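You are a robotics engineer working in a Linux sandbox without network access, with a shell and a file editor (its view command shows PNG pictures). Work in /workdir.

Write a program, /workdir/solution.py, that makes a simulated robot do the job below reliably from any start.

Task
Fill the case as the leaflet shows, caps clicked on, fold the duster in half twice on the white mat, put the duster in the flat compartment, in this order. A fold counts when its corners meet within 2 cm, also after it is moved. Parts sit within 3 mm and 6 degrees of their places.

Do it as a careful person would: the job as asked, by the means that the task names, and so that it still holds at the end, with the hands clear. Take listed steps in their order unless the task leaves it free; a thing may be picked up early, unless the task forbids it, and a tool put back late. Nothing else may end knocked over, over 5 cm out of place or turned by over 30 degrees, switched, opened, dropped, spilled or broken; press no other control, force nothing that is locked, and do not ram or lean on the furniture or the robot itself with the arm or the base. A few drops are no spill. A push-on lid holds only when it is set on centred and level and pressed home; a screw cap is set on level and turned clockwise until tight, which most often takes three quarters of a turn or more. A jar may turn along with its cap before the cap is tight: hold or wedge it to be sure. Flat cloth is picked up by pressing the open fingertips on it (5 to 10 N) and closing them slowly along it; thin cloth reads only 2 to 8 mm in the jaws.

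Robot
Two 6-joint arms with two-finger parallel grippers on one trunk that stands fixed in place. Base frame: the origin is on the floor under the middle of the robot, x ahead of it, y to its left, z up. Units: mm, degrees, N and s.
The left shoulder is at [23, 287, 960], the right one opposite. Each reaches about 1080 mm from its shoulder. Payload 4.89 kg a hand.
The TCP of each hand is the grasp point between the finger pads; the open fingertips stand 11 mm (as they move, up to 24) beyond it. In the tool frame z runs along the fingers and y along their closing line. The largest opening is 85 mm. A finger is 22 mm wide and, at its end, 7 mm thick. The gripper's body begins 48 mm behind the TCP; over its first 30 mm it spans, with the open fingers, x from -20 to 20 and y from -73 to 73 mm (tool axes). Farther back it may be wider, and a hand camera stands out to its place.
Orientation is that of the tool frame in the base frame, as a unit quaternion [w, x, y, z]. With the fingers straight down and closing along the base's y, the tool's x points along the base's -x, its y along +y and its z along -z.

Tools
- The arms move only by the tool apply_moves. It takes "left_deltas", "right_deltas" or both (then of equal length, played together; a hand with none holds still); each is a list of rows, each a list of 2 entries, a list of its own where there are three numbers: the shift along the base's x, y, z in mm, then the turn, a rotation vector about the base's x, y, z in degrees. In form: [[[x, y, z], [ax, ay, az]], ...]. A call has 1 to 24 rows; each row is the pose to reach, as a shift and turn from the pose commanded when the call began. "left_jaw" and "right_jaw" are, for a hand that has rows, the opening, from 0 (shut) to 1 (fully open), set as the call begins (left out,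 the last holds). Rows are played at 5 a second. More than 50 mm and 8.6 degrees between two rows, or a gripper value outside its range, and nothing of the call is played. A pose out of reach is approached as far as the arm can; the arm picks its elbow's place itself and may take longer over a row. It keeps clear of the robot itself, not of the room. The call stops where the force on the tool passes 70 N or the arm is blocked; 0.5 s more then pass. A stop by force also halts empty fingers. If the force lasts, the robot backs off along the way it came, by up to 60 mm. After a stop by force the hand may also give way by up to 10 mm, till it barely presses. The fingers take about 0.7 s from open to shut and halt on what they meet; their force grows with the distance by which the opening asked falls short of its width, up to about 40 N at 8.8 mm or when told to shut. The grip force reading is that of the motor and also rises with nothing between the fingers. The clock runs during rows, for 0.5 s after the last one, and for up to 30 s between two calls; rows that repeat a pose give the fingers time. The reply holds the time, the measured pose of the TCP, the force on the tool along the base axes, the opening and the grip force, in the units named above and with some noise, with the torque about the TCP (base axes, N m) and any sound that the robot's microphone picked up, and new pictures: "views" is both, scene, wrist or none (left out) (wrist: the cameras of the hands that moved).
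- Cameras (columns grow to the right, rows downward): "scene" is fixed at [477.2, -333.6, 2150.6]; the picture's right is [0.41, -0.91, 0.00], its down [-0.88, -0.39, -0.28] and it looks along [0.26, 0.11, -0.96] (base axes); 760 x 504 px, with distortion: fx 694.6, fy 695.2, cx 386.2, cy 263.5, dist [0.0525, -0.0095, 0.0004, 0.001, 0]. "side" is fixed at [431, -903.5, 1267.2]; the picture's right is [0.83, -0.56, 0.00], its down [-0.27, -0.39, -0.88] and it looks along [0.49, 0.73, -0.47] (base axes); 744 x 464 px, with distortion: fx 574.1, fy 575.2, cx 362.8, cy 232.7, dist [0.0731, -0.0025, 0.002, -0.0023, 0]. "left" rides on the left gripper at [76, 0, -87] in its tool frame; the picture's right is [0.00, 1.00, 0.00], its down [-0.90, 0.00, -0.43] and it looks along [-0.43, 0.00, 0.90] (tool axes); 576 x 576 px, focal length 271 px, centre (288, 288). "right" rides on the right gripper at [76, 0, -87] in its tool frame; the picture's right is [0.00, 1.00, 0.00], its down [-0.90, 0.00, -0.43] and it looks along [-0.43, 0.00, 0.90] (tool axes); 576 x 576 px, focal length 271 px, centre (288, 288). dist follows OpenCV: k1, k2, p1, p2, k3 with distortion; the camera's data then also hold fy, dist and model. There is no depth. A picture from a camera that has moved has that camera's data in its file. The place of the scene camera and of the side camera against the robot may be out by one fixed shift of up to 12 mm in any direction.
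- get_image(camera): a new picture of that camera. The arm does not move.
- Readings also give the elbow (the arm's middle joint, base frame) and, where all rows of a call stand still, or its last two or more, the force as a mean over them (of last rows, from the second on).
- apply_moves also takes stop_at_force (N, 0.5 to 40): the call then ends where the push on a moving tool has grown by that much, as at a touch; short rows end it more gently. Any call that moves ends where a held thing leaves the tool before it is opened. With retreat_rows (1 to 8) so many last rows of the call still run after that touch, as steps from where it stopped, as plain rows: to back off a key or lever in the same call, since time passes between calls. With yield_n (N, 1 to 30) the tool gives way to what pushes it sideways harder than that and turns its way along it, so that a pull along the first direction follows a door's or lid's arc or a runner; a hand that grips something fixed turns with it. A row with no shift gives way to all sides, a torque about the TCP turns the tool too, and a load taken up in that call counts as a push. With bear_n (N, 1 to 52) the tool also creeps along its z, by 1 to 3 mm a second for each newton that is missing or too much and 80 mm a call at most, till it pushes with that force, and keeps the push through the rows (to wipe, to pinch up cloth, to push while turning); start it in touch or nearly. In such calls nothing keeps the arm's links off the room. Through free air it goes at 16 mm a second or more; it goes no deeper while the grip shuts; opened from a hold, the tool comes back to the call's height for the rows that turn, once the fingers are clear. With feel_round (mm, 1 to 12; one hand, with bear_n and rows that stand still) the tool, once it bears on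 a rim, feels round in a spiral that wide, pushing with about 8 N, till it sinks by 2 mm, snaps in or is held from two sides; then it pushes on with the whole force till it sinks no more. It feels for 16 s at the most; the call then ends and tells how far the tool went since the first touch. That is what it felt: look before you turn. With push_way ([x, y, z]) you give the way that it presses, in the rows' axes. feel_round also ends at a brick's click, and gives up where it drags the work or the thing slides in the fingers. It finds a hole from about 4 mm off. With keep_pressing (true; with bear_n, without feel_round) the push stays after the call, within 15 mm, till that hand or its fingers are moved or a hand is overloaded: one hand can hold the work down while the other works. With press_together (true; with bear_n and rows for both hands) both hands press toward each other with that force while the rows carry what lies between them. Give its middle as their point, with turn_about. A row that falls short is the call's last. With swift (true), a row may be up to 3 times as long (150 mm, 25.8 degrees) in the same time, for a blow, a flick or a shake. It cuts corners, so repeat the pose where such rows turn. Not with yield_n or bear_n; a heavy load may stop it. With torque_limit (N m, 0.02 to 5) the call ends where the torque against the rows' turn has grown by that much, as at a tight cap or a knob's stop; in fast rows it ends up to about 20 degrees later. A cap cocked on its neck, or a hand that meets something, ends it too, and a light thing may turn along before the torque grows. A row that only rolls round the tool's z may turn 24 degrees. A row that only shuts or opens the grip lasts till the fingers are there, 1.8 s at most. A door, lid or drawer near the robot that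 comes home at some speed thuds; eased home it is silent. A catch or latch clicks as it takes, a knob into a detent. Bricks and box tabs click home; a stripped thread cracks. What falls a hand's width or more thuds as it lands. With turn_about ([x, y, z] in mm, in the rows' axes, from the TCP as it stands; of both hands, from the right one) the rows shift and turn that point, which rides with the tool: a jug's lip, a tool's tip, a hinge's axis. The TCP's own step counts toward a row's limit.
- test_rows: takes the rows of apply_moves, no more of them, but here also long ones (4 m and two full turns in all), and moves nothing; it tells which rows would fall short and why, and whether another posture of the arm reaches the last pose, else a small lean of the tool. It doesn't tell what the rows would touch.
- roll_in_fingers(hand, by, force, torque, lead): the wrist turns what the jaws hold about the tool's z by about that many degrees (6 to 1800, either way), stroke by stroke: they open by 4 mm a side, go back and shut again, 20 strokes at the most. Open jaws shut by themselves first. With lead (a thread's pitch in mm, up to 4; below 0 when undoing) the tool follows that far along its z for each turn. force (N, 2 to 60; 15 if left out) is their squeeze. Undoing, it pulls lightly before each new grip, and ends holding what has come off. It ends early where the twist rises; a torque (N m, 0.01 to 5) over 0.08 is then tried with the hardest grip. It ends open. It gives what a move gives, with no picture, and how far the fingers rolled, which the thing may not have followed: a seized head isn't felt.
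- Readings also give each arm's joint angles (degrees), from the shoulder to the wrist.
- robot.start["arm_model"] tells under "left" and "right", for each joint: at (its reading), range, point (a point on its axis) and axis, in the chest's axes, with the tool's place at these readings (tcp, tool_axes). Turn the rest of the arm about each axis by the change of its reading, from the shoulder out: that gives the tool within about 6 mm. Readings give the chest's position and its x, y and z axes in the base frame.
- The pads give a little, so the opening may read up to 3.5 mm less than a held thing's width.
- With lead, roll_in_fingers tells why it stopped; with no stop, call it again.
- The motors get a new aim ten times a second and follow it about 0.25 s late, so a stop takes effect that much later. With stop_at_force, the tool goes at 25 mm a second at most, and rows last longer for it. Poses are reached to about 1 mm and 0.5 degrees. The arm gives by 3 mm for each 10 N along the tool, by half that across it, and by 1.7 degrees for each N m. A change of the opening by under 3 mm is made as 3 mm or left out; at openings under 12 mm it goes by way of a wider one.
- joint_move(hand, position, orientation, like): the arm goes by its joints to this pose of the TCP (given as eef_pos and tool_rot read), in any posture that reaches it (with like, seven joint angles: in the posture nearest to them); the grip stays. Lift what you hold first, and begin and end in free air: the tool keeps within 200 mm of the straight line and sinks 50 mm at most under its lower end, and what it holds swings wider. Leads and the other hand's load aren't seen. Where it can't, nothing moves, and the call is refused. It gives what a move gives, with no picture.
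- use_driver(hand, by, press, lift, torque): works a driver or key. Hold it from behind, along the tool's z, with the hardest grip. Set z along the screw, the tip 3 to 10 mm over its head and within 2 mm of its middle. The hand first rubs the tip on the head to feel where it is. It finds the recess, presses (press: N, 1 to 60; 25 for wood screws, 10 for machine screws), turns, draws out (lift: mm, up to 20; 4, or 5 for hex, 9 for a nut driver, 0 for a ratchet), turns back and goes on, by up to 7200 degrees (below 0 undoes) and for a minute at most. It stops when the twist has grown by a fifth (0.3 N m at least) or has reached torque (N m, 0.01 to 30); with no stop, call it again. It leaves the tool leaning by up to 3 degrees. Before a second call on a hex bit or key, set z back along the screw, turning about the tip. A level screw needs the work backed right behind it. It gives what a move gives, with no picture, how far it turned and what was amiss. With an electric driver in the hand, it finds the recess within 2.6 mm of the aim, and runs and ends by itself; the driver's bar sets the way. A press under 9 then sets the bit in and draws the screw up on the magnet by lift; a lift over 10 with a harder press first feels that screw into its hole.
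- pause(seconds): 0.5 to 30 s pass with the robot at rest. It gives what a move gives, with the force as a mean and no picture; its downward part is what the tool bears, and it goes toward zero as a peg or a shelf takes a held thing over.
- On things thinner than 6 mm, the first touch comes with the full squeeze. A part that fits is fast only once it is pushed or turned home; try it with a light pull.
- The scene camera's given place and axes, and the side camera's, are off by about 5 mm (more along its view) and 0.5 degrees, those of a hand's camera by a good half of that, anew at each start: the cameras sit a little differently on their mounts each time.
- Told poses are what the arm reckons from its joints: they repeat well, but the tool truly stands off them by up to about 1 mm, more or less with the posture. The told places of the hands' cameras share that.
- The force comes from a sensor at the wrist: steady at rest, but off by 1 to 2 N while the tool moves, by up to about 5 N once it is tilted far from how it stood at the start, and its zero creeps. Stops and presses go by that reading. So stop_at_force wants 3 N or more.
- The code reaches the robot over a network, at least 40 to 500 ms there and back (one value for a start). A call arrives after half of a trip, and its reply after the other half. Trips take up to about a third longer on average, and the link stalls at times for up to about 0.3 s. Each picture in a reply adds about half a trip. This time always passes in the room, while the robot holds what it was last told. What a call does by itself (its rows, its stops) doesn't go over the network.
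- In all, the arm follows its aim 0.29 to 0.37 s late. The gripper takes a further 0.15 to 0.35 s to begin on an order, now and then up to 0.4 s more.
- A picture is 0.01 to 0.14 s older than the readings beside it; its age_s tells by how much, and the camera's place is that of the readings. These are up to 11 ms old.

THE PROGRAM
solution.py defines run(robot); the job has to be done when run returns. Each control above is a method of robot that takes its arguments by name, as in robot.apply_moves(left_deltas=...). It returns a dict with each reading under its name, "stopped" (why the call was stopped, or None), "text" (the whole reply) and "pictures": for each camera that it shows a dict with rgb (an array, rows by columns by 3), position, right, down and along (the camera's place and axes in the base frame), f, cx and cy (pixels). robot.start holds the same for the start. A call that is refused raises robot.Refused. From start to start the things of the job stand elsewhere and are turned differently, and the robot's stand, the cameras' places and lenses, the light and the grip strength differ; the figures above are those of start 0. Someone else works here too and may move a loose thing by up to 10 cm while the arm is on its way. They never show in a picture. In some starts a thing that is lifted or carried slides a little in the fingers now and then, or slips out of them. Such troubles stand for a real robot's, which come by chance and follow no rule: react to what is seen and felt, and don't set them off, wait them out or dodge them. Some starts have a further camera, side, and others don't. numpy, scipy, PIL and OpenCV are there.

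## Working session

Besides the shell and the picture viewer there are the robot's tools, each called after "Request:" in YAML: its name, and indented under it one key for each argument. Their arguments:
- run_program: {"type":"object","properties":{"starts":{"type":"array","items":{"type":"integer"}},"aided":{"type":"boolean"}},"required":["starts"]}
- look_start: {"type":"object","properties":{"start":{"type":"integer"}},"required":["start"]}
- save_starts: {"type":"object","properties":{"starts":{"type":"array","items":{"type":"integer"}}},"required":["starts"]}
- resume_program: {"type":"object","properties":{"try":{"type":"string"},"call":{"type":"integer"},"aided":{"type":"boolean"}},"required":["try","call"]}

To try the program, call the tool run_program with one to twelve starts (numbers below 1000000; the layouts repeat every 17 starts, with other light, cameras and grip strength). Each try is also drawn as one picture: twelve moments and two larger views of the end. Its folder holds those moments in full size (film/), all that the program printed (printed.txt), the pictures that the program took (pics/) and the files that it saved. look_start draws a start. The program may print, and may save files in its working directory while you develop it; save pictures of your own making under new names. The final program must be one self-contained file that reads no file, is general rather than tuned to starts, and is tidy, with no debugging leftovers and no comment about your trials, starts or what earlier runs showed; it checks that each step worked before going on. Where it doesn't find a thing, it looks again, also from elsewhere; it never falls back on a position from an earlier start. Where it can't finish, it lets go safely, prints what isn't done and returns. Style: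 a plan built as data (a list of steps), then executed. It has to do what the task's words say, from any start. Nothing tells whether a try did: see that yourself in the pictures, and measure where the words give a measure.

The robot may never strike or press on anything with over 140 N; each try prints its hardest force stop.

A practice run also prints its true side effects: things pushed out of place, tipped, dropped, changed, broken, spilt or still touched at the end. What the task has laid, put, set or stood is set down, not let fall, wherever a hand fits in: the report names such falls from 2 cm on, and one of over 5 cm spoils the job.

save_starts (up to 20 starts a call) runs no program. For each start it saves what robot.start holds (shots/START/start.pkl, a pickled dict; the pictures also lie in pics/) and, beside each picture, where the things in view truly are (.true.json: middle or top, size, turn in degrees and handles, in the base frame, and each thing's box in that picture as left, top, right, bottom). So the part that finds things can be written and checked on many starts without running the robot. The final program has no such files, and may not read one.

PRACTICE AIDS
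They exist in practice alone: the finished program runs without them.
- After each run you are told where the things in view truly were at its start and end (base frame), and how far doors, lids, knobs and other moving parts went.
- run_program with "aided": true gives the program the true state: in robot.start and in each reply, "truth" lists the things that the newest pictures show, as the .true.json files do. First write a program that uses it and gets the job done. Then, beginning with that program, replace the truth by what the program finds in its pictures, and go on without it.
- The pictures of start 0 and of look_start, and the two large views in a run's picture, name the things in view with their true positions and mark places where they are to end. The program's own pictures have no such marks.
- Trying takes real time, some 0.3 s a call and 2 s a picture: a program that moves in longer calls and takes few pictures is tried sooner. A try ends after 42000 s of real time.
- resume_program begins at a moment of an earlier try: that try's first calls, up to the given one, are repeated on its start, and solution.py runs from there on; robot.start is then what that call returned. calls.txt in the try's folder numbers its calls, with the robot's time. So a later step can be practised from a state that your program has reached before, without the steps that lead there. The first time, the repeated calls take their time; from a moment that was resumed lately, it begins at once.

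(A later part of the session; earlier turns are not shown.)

```bash
cd /workdir && ls runs && wc -l src/*.py exp/*.py
```

```text
002_start1
003_start1
004_start12
004_start2
004_start4
004_start7
005_start2
005_start4
005_start7
006_start2
007_start14
007_start2
007_start7
008_start0
008_start1
008_start14
009_start17
009_start3
009_start31
  118 src/a_base.py
  226 src/b_rig.py
   76 src/c_set.py
  146 src/d_vision.py
  332 src/e_bench.py
  269 src/f_cloth.py
   36 src/z_plan.py
   67 exp/dev.py
   17 exp/e1.py
   17 exp/e2.py
   17 exp/e3.py
   14 exp/e4.py
   79 exp/lib0.py
   63 exp/x_case1.py
    9 exp/x_case2.py
    5 exp/x_spread.py
 1491 total
```

```bash
cd /workdir && cat src/a_base.py src/b_rig.py src/c_set.py
```

```text
"""Fill the eyepiece case, click the caps on, fold the duster twice and put it away."""
import itertools
from dataclasses import dataclass

import cv2
import numpy as np
from scipy.optimize import least_squares
from scipy.spatial.transform import Rotation

LEFT, RIGHT = "left", "right"
HANDS = (LEFT, RIGHT)
UP = np.array([0.0, 0.0, 1.0])
JAW_MAX = 85.0
CAMERA = np.array([76.0, 0.0, -87.0])  # hand camera in the tool frame
TIP = 24.0  # how far the shut fingertips stand beyond the TCP


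class Trouble(Exception):
    """A step cannot be finished."""


# ---------------------------------------------------------------- geometry

def vec(*values):
    return np.array(values, float)


def at(xy, z):
    return vec(xy[0], xy[1], z)


def norm(v):
    return float(np.linalg.norm(v))


def unit(v):
    return np.asarray(v, float) / max(norm(v), 1e-9)


def heading(angle):
    return vec(np.cos(np.radians(angle)), np.sin(np.radians(angle)))


def bearing(v):
    return float(np.degrees(np.arctan2(v[1], v[0])))


def wrap(angle, period=360.0):
    return (angle + period / 2) % period - period / 2


def ramp(x, zero, one):
    return np.clip((x - zero) / (one - zero), 0, 1)


def cross2(a, b):
    return a[..., 0] * b[..., 1] - a[..., 1] * b[..., 0]


def turn(axis, angle):
    return Rotation.from_euler(axis, angle, degrees=True)


def tool(yaw=0.0, lean=0.0):
    """Fingers down, closing across the bearing `yaw`, their tips leaning towards it by `lean`."""
    return turn("z", yaw) * turn("y", -lean) * Rotation.from_quat([0, 1, 0, 0])


# ---------------------------------------------------------------- arm

class Arm:
    """Reach of one arm, from the robot's own arm model."""

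    def __init__(self, model, chest):
        points = np.array(model["point"], float)
        axes = np.array(model["axis"], float)
        tcp = np.array(model["tcp"], float)
        along = np.array(model["tool_axes"], float)[2]
        flat = lambda v: v - axes[1] * (v @ axes[1])
        self.base = points[0] + chest
        self.upper = norm(flat(points[3] - points[1]))
        self.fore = norm(flat(points[4] - points[3]))
        self.hand = float((tcp - points[5]) @ along)
        wrist = tcp - self.hand * along
        self.knuckle = norm(wrist - points[5])
        self.offset = float((wrist - points[0]) @ axes[1])

    def plane(self, position, rotation):
        """Bearing of the arm's plane and the distance from the shoulder to the forearm's end."""
        along = rotation.apply(UP)
        wrist = position - self.hand * along - self.base
        radius = max(norm(wrist[:2]), abs(self.offset) + 1)
        azimuth = bearing(wrist) - np.degrees(np.arcsin(self.offset / radius))
        normal = at(heading(azimuth + 90), 0)
        end = wrist - self.offset * normal - self.knuckle * unit(np.cross(along, normal))
        return azimuth, norm(end)

    def slack(self, position, rotation):
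        """Millimetres by which the arm falls short of being stretched out at this pose."""
        return self.upper + self.fore - self.plane(position, rotation)[1]

    def radial(self, position):
        return bearing(np.asarray(position)[:2] - self.base[:2])

    def eased(self, position, rotation, slack=18.0):
        """The rotation, leaned outwards no more than it takes to reach the position."""
        axis = at(heading(self.radial(position) - 90), 0)
        for lean in range(0, 62, 2):
            leaned = Rotation.from_rotvec(axis * lean, degrees=True) * rotation
            if self.slack(position, leaned) >= slack:
                break
        return leaned

    def twist(self, position, rotation):
        """Turn of the last wrist joint, 0 with the camera towards the shoulder."""
        normal = at(heading(self.plane(position, rotation)[0] + 90), 0)
        local = rotation.inv().apply(normal)
        return float(np.degrees(np.arctan2(-local[0], local[1])))


# ---------------------------------------------------------------- cameras

class View:
    """One picture with the camera's place and lens."""

    def __init__(self, picture, mount=None, jaws_open=False):
        self.rgb = np.ascontiguousarray(picture["rgb"])
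        self.free = np.ones(self.rgb.shape[:2], np.uint8)  # where the picture shows the room
        if mount is not None:
            self.free[318:] = 0
            self.free[318:440, 212:364] = jaws_open
        self.told_position = np.array(picture["position"], float)
        told = np.column_stack([picture[k] for k in ("right", "down", "along")])
        self.told_axes = Rotation.from_matrix(told).as_matrix()
        self.focal = vec(picture["f"], picture.get("fy", picture["f"]))
        self.centre = vec(picture["cx"], picture["cy"]) - 0.5
        self.dist = np.array(picture.get("dist", np.zeros(5)), float)
        self.correct(np.zeros(6) if mount is None else mount)

    def correct(self, mount):
        """Apply a shift (mm) and a turn (degrees) of the camera, both in its own axes."""
        self.position = self.told_position + self.told_axes @ mount[:3]
        self.axes = self.told_axes @ Rotation.from_rotvec(mount[3:], degrees=True).as_matrix()

    def project(self, points):
        local = (np.asarray(points, float) - self.position) @ self.axes
        depth = np.maximum(local[..., 2], 1.0)
        x, y = np.clip(local[..., 0] / depth, -2, 2), np.clip(local[..., 1] / depth, -2, 2)
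        k1, k2, p1, p2, k3 = self.dist
        r2 = x * x + y * y
        gain = 1 + r2 * (k1 + r2 * (k2 + r2 * k3))
        bent = np.stack([x * gain + 2 * p1 * x * y + p2 * (r2 + 2 * x * x),
                         y * gain + 2 * p2 * x * y + p1 * (r2 + 2 * y * y)], -1)
        return bent * self.focal + self.centre

    def on_plane(self, pixels, z):
        """Where the rays through the pixels meet the height z."""
        pixels = np.asarray(pixels, float)
        scaled = ((pixels - self.centre) / self.focal).reshape(-1, 1, 2)
        ideal = cv2.undistortPoints(scaled, np.eye(3), self.dist).reshape(pixels.shape)
        rays = np.concatenate([ideal, np.ones_like(ideal[..., :1])], -1) @ self.axes.T
        return self.position + rays * ((z - self.position[2]) / rays[..., 2])[..., None]

    def sees(self, pixels):
        """Whether pixels lie in the picture and are not known to be hidden."""
        inside = ((pixels >= 2) & (pixels < vec(*self.free.shape[::-1]) - 3)).all(-1)
        return inside & (self.sample(pixels, self.free) > 0)

    def hide(self, points):
        """Take what lies behind a solid, given by points round it, for unseen."""
        cv2.fillConvexPoly(self.free, cv2.convexHull(self.project(points).round().astype(np.int32)), 0)

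    def sample(self, pixels, image=None):
        image = self.rgb if image is None else image
        grid = np.asarray(pixels, np.float32)
        flat = grid.reshape(-1, grid.shape[-2] if grid.ndim > 1 else 1, 2)
        values = cv2.remap(image, flat, None, cv2.INTER_LINEAR, borderMode=cv2.BORDER_REPLICATE)
        return values.reshape(grid.shape[:-1] + image.shape[2:])


class Plan:
    """A picture redrawn as a ground plan at one height; columns run along x, rows along y."""

    def __init__(self, view, middle, half, z, scale=1.0):
        self.view, self.scale = view, scale
        self.origin = np.asarray(middle[:2], float) - half
        xs, ys = (np.arange(0, 2 * h, scale) for h in np.broadcast_to(half, 2))
        x, y = np.meshgrid(xs + self.origin[0], ys + self.origin[1])
        self.pixels = view.project(np.stack([x, y, np.full_like(x, z)], -1))
        self.seen = view.sees(self.pixels)

    def of(self, image):
        """An image that is aligned with the picture, redrawn; zero where the picture shows nothing."""
        values = self.view.sample(self.pixels, image.astype(np.float32))
        values[~self.seen] = 0
        return values

    @property
    def rgb(self):
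        return self.of(self.view.rgb)

    def ring_mean(self, image, inner, outer):
        """For each cell, the mean of the redrawn image over a ring (mm) round it."""
        reach = np.arange(-np.ceil(outer / self.scale), np.ceil(outer / self.scale) + 1) * self.scale
        radius = np.hypot(*np.meshgrid(reach, reach))
        soft = self.scale / 2
        kernel = ramp(radius, outer + soft, outer - soft) * (ramp(radius, inner - soft, inner + soft) if inner else 1)
        return cv2.filter2D(self.of(image), -1, kernel / kernel.sum(), borderType=cv2.BORDER_CONSTANT)

    def peaks(self, score, least, apart, count):
        """(score, place) of the best cells, at least `apart` mm from each other."""
        score, found = score.astype(np.float32), []
        while len(found) < count:
            _, best, _, cell = cv2.minMaxLoc(score)
            if best < least:
                break
            found.append((best, self.place(cell)))
            cv2.circle(score, cell, int(apart / self.scale), 0, -1)
        return found

    def place(self, cells):
        return self.origin + np.asarray(cells, float) * self.scale

    def places(self):
        return self.place(np.stack(np.indices(self.seen.shape)[::-1], -1))

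    def cell(self, places):
        return (np.asarray(places, float)[..., :2] - self.origin) / self.scale


# ---------------------------------------------------------------- motion

class Rig:
    """The robot's controls, with absolute poses and the latest readings."""

    def __init__(self, robot):
        self.robot = robot
        self.reading = robot.start
        chest = np.array(robot.start["chest position"], float)
        self.arms = {hand: Arm(robot.start["arm_model"][hand], chest) for hand in HANDS}
        self.mounts = {hand: np.zeros(6) for hand in HANDS}
        self.snaps = 0

    def position(self, hand):
        return np.array(self.reading[hand + "_eef_pos"], float)

    def rotation(self, hand):
        w, x, y, z = self.reading[hand + "_tool_rot"]
        return Rotation.from_quat([x, y, z, w])

    def force(self, hand):
        return np.array(self.reading[hand + "_contact_force"], float)

    def gap(self, hand):
        return float(self.reading[hand + "_finger_gap"])

    def call(self, control, **arguments):
        reply = getattr(self.robot, control)(**arguments)
        if LEFT + "_eef_pos" in reply:
            self.reading = reply
        self.snaps += any(line.startswith("heard") and ("snap" in line or "click" in line)
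                          for line in reply["text"].splitlines())
        return reply

    def view(self, camera):
        reply = self.call("get_image", camera=camera)
        return View(reply["pictures"][camera], self.mounts.get(camera), camera in HANDS and self.gap(camera) > 80)

    def turning(self, hand, start, end):
        """Rotation along a leg as a function of its fraction, never through the wrist's stop."""
        first, last = (self.arms[hand].twist(*pose) for pose in (start, end))
        roll = first - last if abs(first - last) > 130 else 0.0
        rest = (end[1] * turn("z", -roll) * start[1].inv()).as_rotvec()
        angle = abs(roll) + np.degrees(norm(rest))
        return angle, lambda f: Rotation.from_rotvec(rest * f) * start[1] * turn("z", roll * f)

    def move(self, paths, jaw=None, step=46.0, spin=8.0, dwell=0, **options):
        """Take each hand through its list of (position, rotation); None keeps either as it is.

        Returns why the robot stopped early, or None.
        """
        rows = {hand: [] for hand in paths}
        now = {hand: (self.position(hand), self.rotation(hand)) for hand in paths}
        for leg in zip(*paths.values()):
            ends = {hand: (now[hand][0] if p is None else np.asarray(p, float),
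                           now[hand][1] if r is None else r) for hand, (p, r) in zip(paths, leg)}
            turns = {hand: self.turning(hand, now[hand], ends[hand]) for hand in paths}
            count = max(max(norm(ends[h][0] - now[h][0]) / step, turns[h][0] / spin) for h in paths)
            count = max(1, int(np.ceil(count - 1e-6)))
            for hand in paths:
                shift = ends[hand][0] - now[hand][0]
                rows[hand] += [(now[hand][0] + shift * i / count, turns[hand][1](i / count))
                               for i in range(1, count + 1)]
            now = ends
        for poses in rows.values():
            poses += poses[-1:] * dwell
        total = len(next(iter(rows.values())))
        size = int(np.ceil(total / np.ceil(total / 24)))
        origins = {hand: (self.position(hand), self.rotation(hand)) for hand in paths}
        for first in range(0, total, size):
            arguments = dict(options)
            for hand, poses in rows.items():
                p0, r0 = poses[first - 1] if first else origins[hand]
                arguments[hand + "_deltas"] = [
                    [(p - p0).tolist(), (r * r0.inv()).as_rotvec(degrees=True).tolist()]
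                    for p, r in poses[first:first + size]]
                opening = jaw.get(hand) if isinstance(jaw, dict) else jaw
                if opening is not None:
                    arguments[hand + "_jaw"] = float(np.clip(opening / JAW_MAX, 0, 1))
            stopped = self.call("apply_moves", **arguments)["stopped"]
            if stopped:
                return stopped
        return None

    def go(self, hand, position=None, rotation=None, **options):
        return self.move({hand: [(position, rotation)]}, **options)

    def shift(self, hands, by, **options):
        return self.move({hand: [(self.position(hand) + by, None)] for hand in hands}, **options)

    def stay(self, hands, **options):
        return self.move({hand: [(None, None)] for hand in hands}, **options)

    def travel(self, goals, level, **options):
        """Go to each hand's (position, rotation), sideways only at or above the height `level`."""
        paths = {}
        for hand, (position, rotation) in goals.items():
            arm, here, held = self.arms[hand], self.position(hand), self.rotation(hand)
            rise, above = at(here, max(here[2], level)), at(position, max(position[2], level))
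            paths[hand] = [(rise, arm.eased(rise, held, 8)), (above, arm.eased(above, rotation, 8)),
                           (position, rotation)]
        stands = {hand: [self.position(hand)] + [p for p, _ in path] for hand, path in paths.items()}
        legs = [i for i in range(3) if i == 1 or any(norm(s[i + 1] - s[i]) > 1 for s in stands.values())]
        return self.move({hand: [path[i] for i in legs] for hand, path in paths.items()}, **options)

    def viewpoint(self, hand, target, distance, yaw, lean=0.0):
        """Tool pose that has the target in the middle of the free part of the hand's picture."""
        ray = turn("y", -6).apply(UP)
        for extra in range(0, 45, 3):
            rotation = tool(yaw, lean + extra)
            position = target - rotation.apply(CAMERA + ray * distance)
            if self.arms[hand].slack(position, rotation) > 15:
                break
        return position, rotation


# ---------------------------------------------------------------- the set and its case

@dataclass
class Kind:
    """One sort of part. All are round and stand upright; heights count from the foot."""
    radius: float
    height: float
    grip: float  # height of the finger pads' hold; 0 is as low as the table allows
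    marks: list  # rings that give it away: (colours, height, inner and outer radius, share that will do)
    edges: list  # circles that show sharply: (height, radius, degrees to each side of the camera)
    count: int = 1


def eyepiece(colour):
    marks = [(colour, 62, 11.5, 14.5, 1), ("lens", 61, 0, 8, 0.9), (f"{colour} lens dark", 44, 13, 17, 0.8)]
    return Kind(18.5, 62, 46, marks, [(62, 14.9, 180), (62, 11.1, 180)])


def cap(colour, radius, count=1):
    marks = [(colour, 14, 0, radius / 2, 1), (colour, 14, radius - 4, radius - 1.5, 1),
             ("table", 7, radius + 6, radius + 10, 0.9), (f"not {colour}", 7, radius + 4, radius + 8, 1)]
    return Kind(radius, 14, 0, marks, [(14, radius - 0.1, 180)], count)


KINDS = {
    "blower": Kind(22.5, 102, 42, [("orange", 18, 10, 16, 1), ("orange", 43, 15, 22, 1), ("orange", 66, 11, 17, 1)],
                   [(71.5, 5.5, 80)]),
    "red eyepiece": eyepiece("red"),
    "yellow eyepiece": eyepiece("yellow"),
    "blue eyepiece": eyepiece("blue"),
    "tube": Kind(19.5, 78, 56, [("yellow white", 78, 16.5, 19, 1), ("yellow", 78, 16.5, 19, 0.6),
                                ("table teal white", 76, 0, 11, 0.9)], [(78, 19.1, 180), (78, 15.9, 180)]),
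    "bottle": Kind(13, 80, 48, [("white", 80, 0, 7.5, 1), ("not white", 80, 10, 15, 0.35), ("teal", 30, 0, 15, 0.3),
                                ("teal white", 25, 0, 11, 0.9), ("teal white", 55, 0, 11, 0.9),
                                ("table teal", 52, 10, 12.5, 0.5), ("not white", 10, 17, 23, 0.75)],
                   [(80, 8, 180), (65, 8.2, 70), (44, 12.7, 70)]),
    "green cap": cap("green", 22.5),
    "white cap": cap("white", 19, 3),
    "teal cap": cap("teal", 11),
}
BULB = (43.0, vec(22.8, 22.8, 35.6))  # the blower's bulb: height of its middle, and its half axes
TABLE = 740.0
WALL = TABLE + 24  # top of the case
RIM = TABLE + 22  # top of the block with the holes
BED = TABLE + 5  # floor of the holes and of the compartment
MAT = 336.0
CASE = vec(324, 198)
PITCH = 62.0
# Places in the case's own axes: from its middle towards the holes, and to the left of that.
DOTS = {"red": vec(34.5, PITCH), "yellow": vec(34.5, 0), "blue": vec(34.5, -PITCH)}
HOLES = {"red eyepiece": vec(60.5, PITCH), "yellow eyepiece": vec(60.5, 0), "blue eyepiece": vec(60.5, -PITCH),
         "blower": vec(125.5, PITCH), "bottle": vec(125.5, 0), "tube": vec(125.5, -PITCH)}
OVERLAP = 11.0  # how far a cap reaches down over its part
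COMPARTMENT = vec(-65.5, 0)


class Case:
    def __init__(self, middle, yaw):
        self.middle, self.yaw = np.asarray(middle, float), float(yaw)

    @classmethod
    def through(cls, dots):
        """The case whose dots lie at the given places."""
        names = [name for name in DOTS if name in dots]
        case = cls((0, 0), wrap(bearing(dots[names[0]] - dots[names[-1]]) - 90))
        return cls(np.mean([dots[name] - case.place(DOTS[name]) for name in names], axis=0), case.yaw)

    def place(self, local):
        local = np.asarray(local, float)
        return self.middle + local[..., :1] * heading(self.yaw) + local[..., 1:] * heading(self.yaw + 90)

    def local(self, places):
        return (np.asarray(places, float)[..., :2] - self.middle) @ np.column_stack(
            [heading(self.yaw), heading(self.yaw + 90)])
```

```bash
cd /workdir && cat src/e_bench.py src/z_plan.py
```

```text
# ---------------------------------------------------------------- filling the case

LEVEL = TABLE + 150  # at this height the empty hand passes over every part
WORKSPACE = (vec(750, -100), vec(600, 800))  # middle and half size of what the arms can reach
YARD = (vec(20, -230), vec(350, 340))  # the same for where parts may stand, in the case's axes
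SURVEY = [(-10, -240, 320), (150, -240, 280), (-110, -130, 230), (170, -100, 230), (-80, -390, 230),
          (170, -390, 230), (40, -260, 200), (-170, 20, 260)]
PARKED = {LEFT: (vec(330, 620, 1080), tool(20)), RIGHT: (vec(300, -680, 1080), tool(-30))}
DOWN = [0, 0, -1]


def fingertips(gap):
    """How far the fingertips stand beyond the TCP at an opening."""
    return float(np.sqrt(57.5 ** 2 - (gap / 2 - 5.7) ** 2) - 33)


def hand_shape(gap):
    """The hand as balls (x, y, z, radius) in the tool frame."""
    half, tip = gap / 2, fingertips(gap)
    finger = [(8, half + 3.5, tip - 3, 3.5), (8, half + 4, tip - 13, 4), (8, half + 5, tip - 24, 5),
              (7, half + 7, tip - 35, 7), (8, half + 16, tip - 47, 8), (8, half + 25, tip - 51, 8),
              (8, 58, -68, 10), (10, 12, -58, 10)]
    balls = [(x * i, y * side, z, r) for x, y, z, r in finger for i in (-1, 0, 1) for side in (-1, 1)]
    balls += [(0, 0, z, 42) for z in (-110, -150, -190)] + [(81, 0, -98, 27), (55, 0, -115, 22)]
    return np.array(balls, float)


class Bench:
    """Moves the parts from the table into the case, with the right hand."""

    def __init__(self, rig):
        self.rig = rig
        self.case = None
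        self.loose = []  # (kind's name, place) of what is known to stand on the table
        self.left = {name: kind.count for name, kind in KINDS.items()}
        self.tops = {}  # height reached by each part in the case, cap included
        self.carried = None  # (kind's name, pose at which it was taken)

    # ---- where things are

    def hover(self, position, rotation, level=LEVEL, **options):
        above = at(position, level)
        goal = (above, self.rig.arms[RIGHT].eased(above, rotation, 8))
        return self.rig.travel({RIGHT: goal}, min(level, LEVEL + 40), dwell=1, **options)

    def sight_dots(self, place, height, swing=0.0, beyond=0.0, half=190):
        """(view, dot pixels) with the hand above a place."""
        radial = self.rig.arms[RIGHT].radial(place)
        self.hover(place + heading(radial) * beyond, tool(radial + swing), TABLE + height)
        view = self.rig.view(RIGHT)
        return view, find_dots(view, place, half)

    def locate_case(self):
        """Find the case, and by its dots how the hand camera sits."""
        rig = self.rig
        rig.travel({LEFT: PARKED[LEFT]}, LEVEL + 100)
        guesses = guess_case(rig.view("scene"), *WORKSPACE)[:1]
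        for attempt in range(8):
            if not guesses:
                rig.travel({RIGHT: PARKED[RIGHT]}, LEVEL + 100)
                guesses = guess_case(rig.view("scene"), *WORKSPACE) + [vec(x, -120) for x in (480, 680, 880)]
            sightings = [self.sight_dots(guesses.pop(0) + DOTS["yellow"], 320, half=260)]
            if len(sightings[0][1]) < 3:
                continue
            middle = case_from(*sightings[0]).place(DOTS["yellow"])
            sightings += [self.sight_dots(middle, *pose) for pose in ((160, -70, -15), (150, 0, 40), (160, 70, -15))]
            mount, self.case, misfit = fit_mount(sightings)
            if misfit < 2.5 and all(dots for _, dots in sightings):
                rig.mounts[RIGHT] = mount
                return
            guesses.insert(0, self.case.middle)
        raise Trouble("the case was not found")

    def follow_case(self):
        """Measure the case anew, from elsewhere if need be; returns whether the hand had to move."""
        view, middle = self.rig.view(RIGHT), self.case.place(DOTS["yellow"])
        dots, level = find_dots(view, middle, 150), self.rig.position(RIGHT)[2] - TABLE
        for height, beyond in ((max(level, 170), -20), (260, -30), (320, 50), (320, -110), (None, None)):
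            if dots:
                self.case = case_from(view, dots)
                return height != max(level, 170)
            if height:
                view, dots = self.sight_dots(middle, height, beyond=beyond, half=260)
        raise Trouble("the case is no longer in sight")

    def notice(self, view):
        """Bring the list of loose parts up to date with a picture; returns those that it shows."""
        masks, shown = colours(view), []
        for name in self.tops:
            view.hide(envelope(name, at(self.case.place(HOLES[name]), BED)))
        reach = 0.95 * (view.position[2] - TABLE)
        for name in (name for name in KINDS if self.left[name]):
            plan, score, seen = likeness(view, masks, name, at(view.position, TABLE), reach)
            places = plan.places()
            local = self.case.local(places)
            seen &= np.linalg.norm(places - view.position[:2], axis=2) < reach
            score *= seen & (np.abs(local) > CASE / 2 + 5).any(2) & (np.abs(local - YARD[0]) < YARD[1]).all(2)
            known = [place for other, place in self.loose if other == name]
            found = [place for likely, place in plan.peaks(score, 0.3, 36, 8)
                     if likely > 0.62 or any(norm(place - old) < 12 for old in known)][:self.left[name]]
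            hidden = [old for old in known if all(norm(old - place) > 30 for place in found)
                      and not (seen & (np.linalg.norm(places - old, axis=2) < 6)).sum() > 24]
            self.loose = [entry for entry in self.loose if entry[0] != name]
            self.loose += [(name, place) for place in (found + hidden)[:self.left[name]]]
            for place in found:
                view.hide(envelope(name, at(place, TABLE)))
                shown.append((name, place))
        return shown

    def survey(self, wanted=None):
        """Look over the table from one place after another, until the wanted part (or all) is known."""
        for x, y, height in SURVEY:
            self.hover(self.case.place((x, y)), tool(0), TABLE + height, jaw=JAW_MAX)
            self.notice(self.rig.view(RIGHT))
            names = [name for name, _ in self.loose]
            if wanted in names or len(names) == sum(self.left.values()):
                return
        if wanted:
            raise Trouble(f"no {wanted} stands on the table")

    def shows(self, name, hole, floor):
        """Whether the hand's camera finds a part at its place in the case."""
        view, foot = self.rig.view(RIGHT), at(self.case.place(HOLES[hole]), floor)
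        _, score, _ = likeness(view, colours(view), name, foot, 40)
        return score[18:23, 18:23].max() > 0.3 and norm(fit_part(view, name, foot) - foot[:2]) < 2.6

    # ---- how the hand fits in

    def columns(self, skip):
        """Everything that stands, but for the thing at `skip`, as rows of (x, y, radius, top)."""
        things = [(name, place, TABLE + KINDS[name].height) for name, place in self.loose]
        things += [(name, self.case.place(HOLES[name]), top) for name, top in self.tops.items()]
        rows = [(0, 0, 0, 0)]
        for name, place, top in things:
            if norm(place - skip) > 12:
                rows += [(*place, 22.5, top - 34), (*place, 5, top)] if name == "blower" else \
                    [(*place, KINDS[name].radius + 2, top)]
        return np.array(rows, float)

    def clearance(self, position, rotation, gap, target):
        """Least distance of the hand from the other parts, the case and whatever stands behind them."""
        shape = hand_shape(gap)
        balls = position + rotation.apply(shape[:, :3])
        columns = self.columns(target)
        aside = np.linalg.norm(balls[:, None, :2] - columns[:, :2], axis=2) - columns[:, 2]
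        parts = np.hypot(np.maximum(aside, 0), np.maximum(balls[:, 2:] - columns[:, 3], 0)).min(1)
        beyond = np.maximum(np.abs(self.case.local(balls)) - CASE / 2, 0)
        case = np.hypot(np.linalg.norm(beyond, axis=1), np.maximum(balls[:, 2] - WALL, 0))
        limit = max(target[0] + 38, self.case.middle[0] + CASE[0] / 2)
        leaflet = limit + 0.33 * (balls[:, 2] - TABLE) - balls[:, 0]
        return float((np.minimum(np.minimum(parts, case), leaflet) - shape[:, 3]).min())

    def hold_pose(self, name, foot, yaw, lean):
        """Tool pose that holds a part whose foot is at the given point."""
        kind, rotation = KINDS[name], tool(yaw, lean)
        tip = fingertips(2 * kind.radius)
        if kind.grip:
            return foot + UP * kind.grip - rotation.apply(UP) * (tip - 13), rotation
        sine = np.sin(np.radians(lean))
        tips = foot + at(heading(yaw) * 9 * sine, 2 + 11 * abs(sine))
        return tips - rotation.apply(UP) * tip, rotation

    def best_yaw(self, name, foot, lean, gap):
        """(cost, yaw) of the best way to have the hand round a part at this lean."""
        arm, options = self.rig.arms[RIGHT], [(np.inf, 0)]
        for swing in range(-96, 97, 8):
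            yaw = arm.radial(foot) + swing
            pose = self.hold_pose(name, foot, yaw, lean)
            if arm.slack(*pose) > 12:
                room = self.clearance(*pose, gap, foot[:2])
                options.append((abs(swing) / 12 + 3 * max(12 - room, 0) + 20 * max(3 - room, 0), yaw))
        return min(options)

    def plan_hold(self, name, source, target):
        """One lean, with a yaw for taking the part and a yaw for setting it down."""
        width = 2 * KINDS[name].radius
        options = []
        for lean in range(28 if name == "blower" else 0, 50, 4):
            (take, first), (put, second) = (self.best_yaw(name, foot, lean, width + extra)
                                            for foot, extra in ((source, 14), (target, 9)))
            options.append((take + put + lean / 2, lean, first, second))
        cost, lean, first, second = min(options)
        if cost == np.inf:
            raise Trouble(f"the {name} is out of reach")
        return lean, first, second

    # ---- moving parts

    def lower(self, position, rotation, by_feel, **options):
        """Go down to a pose, the last millimetres by feel; returns by how much the hand stays above it."""
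        if not self.rig.go(RIGHT, position + UP * by_feel, rotation, step=32, dwell=1, **options):
            self.rig.go(RIGHT, position, rotation, stop_at_force=8)
        return self.rig.position(RIGHT)[2] - position[2]

    def holds(self, name):
        """Whether the part is in the jaws; the blower's rubber gives."""
        squeeze = 2 * KINDS[name].radius - self.rig.gap(RIGHT)
        return -2.5 < squeeze < (17 if name == "blower" else 8) and self.rig.reading["right_gripper_force"] > 10

    def let_go(self, name):
        self.rig.stay([RIGHT], jaw=2 * KINDS[name].radius + 9)
        self.carried = None
        self.hover(self.rig.position(RIGHT), self.rig.rotation(RIGHT), LEVEL + 15, step=35)

    def put_back(self):
        """Stand the part in the hand where it was taken from."""
        name, (position, rotation) = self.carried
        self.hover(position, rotation, position[2] + 125)
        self.lower(position - UP * 8, rotation, 30)
        self.let_go(name)

    def take(self, name, target):
        """Pick a part up; returns the lean and the yaw at which to set it down on the target, or None."""
        rig, kind = self.rig, KINDS[name]
        if name not in dict(self.loose):
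            self.survey(name)
        place = dict(self.loose)[name]
        lean, yaw, last_yaw = self.plan_hold(name, at(place, TABLE), target)
        self.hover(*self.hold_pose(name, at(place, TABLE), yaw, lean), LEVEL + 15 * (kind.height > 70), jaw=JAW_MAX)
        view = rig.view(RIGHT)
        near = [seen for other, seen in self.notice(view) if other == name and norm(seen - place) < 20]
        if not near:
            self.loose = [entry for entry in self.loose if entry[1] is not place]
            return None
        place, opening = fit_part(view, name, at(near[0], TABLE)), 2 * kind.radius + 14
        position, rotation = self.hold_pose(name, at(place, TABLE), yaw, lean)
        if self.clearance(position, rotation, opening, place) < 0 < self.clearance(
                *self.hold_pose(name, at(place, TABLE), *self.plan_hold(name, at(place, TABLE), target)[1::-1]),
                opening, place):
            return None
        if self.lower(position, rotation, min(kind.height - kind.grip, 30) + 16, jaw=opening) < 3:
            rig.stay([RIGHT], jaw=0)
        self.loose = [entry for entry in self.loose if norm(entry[1] - place) > 20]
        if not self.holds(name):
            self.let_go(name)
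            return None
        self.carried = (name, (position, rotation))
        return lean, last_yaw

    def aim(self, name, hole, floor, lean, yaw):
        """Carry the part above its place; returns the pose that has it home, or None if it was lost."""
        for _ in range(3):
            position, rotation = self.hold_pose(name, at(self.case.place(HOLES[hole]), floor), yaw, lean)
            level = max(position[2] - floor + BED + 114, LEVEL)
            self.hover(position, rotation, level)
            if not self.holds(name):
                return None
            self.follow_case()
            foot = at(self.case.place(HOLES[hole]), floor)
            if norm(self.hold_pose(name, foot, yaw, lean)[0] - position) < 8:
                break
        position, rotation = self.hold_pose(name, foot, yaw, lean)
        if norm(self.rig.position(RIGHT)[:2] - position[:2]) > 10:
            self.hover(position, rotation, level)
        return (position, rotation) if self.holds(name) else None

    def bring(self, name, hole, floor, depth):
        """Fetch a part and lower it until it has gone `depth` mm into or over what takes it."""
        rig = self.rig
        for _ in range(7):
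            hold = self.take(name, at(self.case.place(HOLES[hole]), floor))
            for search in (4, 6) if hold else ():
                pose = self.aim(name, hole, floor, *hold)
                if not pose:
                    break
                short = self.lower(pose[0] - UP * 6, pose[1], depth + 18) - 6
                if short > 2.5:
                    found = rig.stay([RIGHT], bear_n=16, feel_round=search, push_way=DOWN)
                    short = rig.position(RIGHT)[2] - pose[0][2] - (depth - 8 if found else 0)
                if short < 2.5 and self.holds(name):
                    return
            if self.carried and self.holds(name):
                self.put_back()
            self.carried = None
        raise Trouble(f"the {name} could not be brought to its place")

    def confirm(self, name, hole, floor):
        """Whether a part is seen at its place, if need be after a second look from elsewhere."""
        if self.shows(name, hole, floor):
            return True
        place = self.case.place(HOLES[hole])
        self.hover(place - (25, 0), tool(self.rig.arms[RIGHT].radial(place)), LEVEL + 50, jaw=JAW_MAX)
        self.follow_case()
        return self.shows(name, hole, floor)

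    def seat(self, name):
        """Stand a part in its hole."""
        for _ in range(3):
            self.bring(name, name, BED, RIM - BED)
            self.let_go(name)
            if self.confirm(name, name, BED):
                self.left[name] -= 1
                self.tops[name] = BED + KINDS[name].height
                return
        raise Trouble(f"the {name} does not sit in its hole")

    def press(self, hole, floor):
        """Push a cap home with the shut fingertips; returns whether it clicked or is down."""
        rig, snaps = self.rig, self.rig.snaps
        top = at(self.case.place(HOLES[hole]), floor + 14)
        for lean in range(0, 50, 4):
            yaw = rig.arms[RIGHT].radial(top)
            tips = top + at(heading(yaw) * 9 * bool(lean), 11 * np.sin(np.radians(lean)))
            rotation = tool(yaw, lean)
            position = tips - rotation.apply(UP) * TIP
            if rig.arms[RIGHT].slack(position, rotation) > 12:
                break
        self.hover(position, rotation, LEVEL + 15, jaw=0)
        self.lower(position - UP * 4, rotation, 24)
        for force in (35, 52):
            if rig.snaps == snaps:
                rig.stay([RIGHT], bear_n=force, push_way=DOWN, dwell=5)
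        down = rig.position(RIGHT)[2] - position[2] < 1
        self.hover(position, rotation, LEVEL + 15, step=35)
        return rig.snaps > snaps or down

    def cap(self, name, hole):
        """Set a cap on a part in the case and click it home."""
        rig, floor = self.rig, self.tops[hole] - OVERLAP
        for _ in range(3):
            snaps = rig.snaps
            self.bring(name, hole, floor, OVERLAP)
            if rig.snaps == snaps:
                rig.shift([RIGHT], UP * -10, step=3, dwell=1)
            self.let_go(name)
            if (rig.snaps > snaps or self.press(hole, floor)) and self.confirm(name, hole, floor):
                self.left[name] -= 1
                self.tops[hole] = floor + KINDS[name].height
                return
        raise Trouble(f"the {name} is not on")


# ---------------------------------------------------------------- the job

PLAN = [
    ("find the case", "bench", "locate_case"),
    ("find the parts", "bench", "survey"),
    ("put the tube in", "bench", "seat", "tube"),
    ("put the bottle in", "bench", "seat", "bottle"),
    ("put the blower in", "bench", "seat", "blower"),
    ("put the blue eyepiece in", "bench", "seat", "blue eyepiece"),
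    ("put the yellow eyepiece in", "bench", "seat", "yellow eyepiece"),
    ("put the red eyepiece in", "bench", "seat", "red eyepiece"),
    ("cap the bottle", "bench", "cap", "teal cap", "bottle"),
    ("cap the tube", "bench", "cap", "green cap", "tube"),
    ("cap the blue eyepiece", "bench", "cap", "white cap", "blue eyepiece"),
    ("cap the yellow eyepiece", "bench", "cap", "white cap", "yellow eyepiece"),
    ("cap the red eyepiece", "bench", "cap", "white cap", "red eyepiece"),
]


def run(robot):
    rig = Rig(robot)
    bench = Bench(rig)
    workers = {"bench": bench}
    for index, (_, worker, action, *arguments) in enumerate(PLAN):
        try:
            getattr(workers[worker], action)(*arguments)
        except (Trouble, robot.Refused) as trouble:
            print(f"Stopped, since {trouble}. Not done:", "; ".join(step[0] for step in PLAN[index:]))
            break
    else:
        print("Done.")
    if bench.carried:
        bench.put_back()
    rig.travel(PARKED, LEVEL + 100)
```

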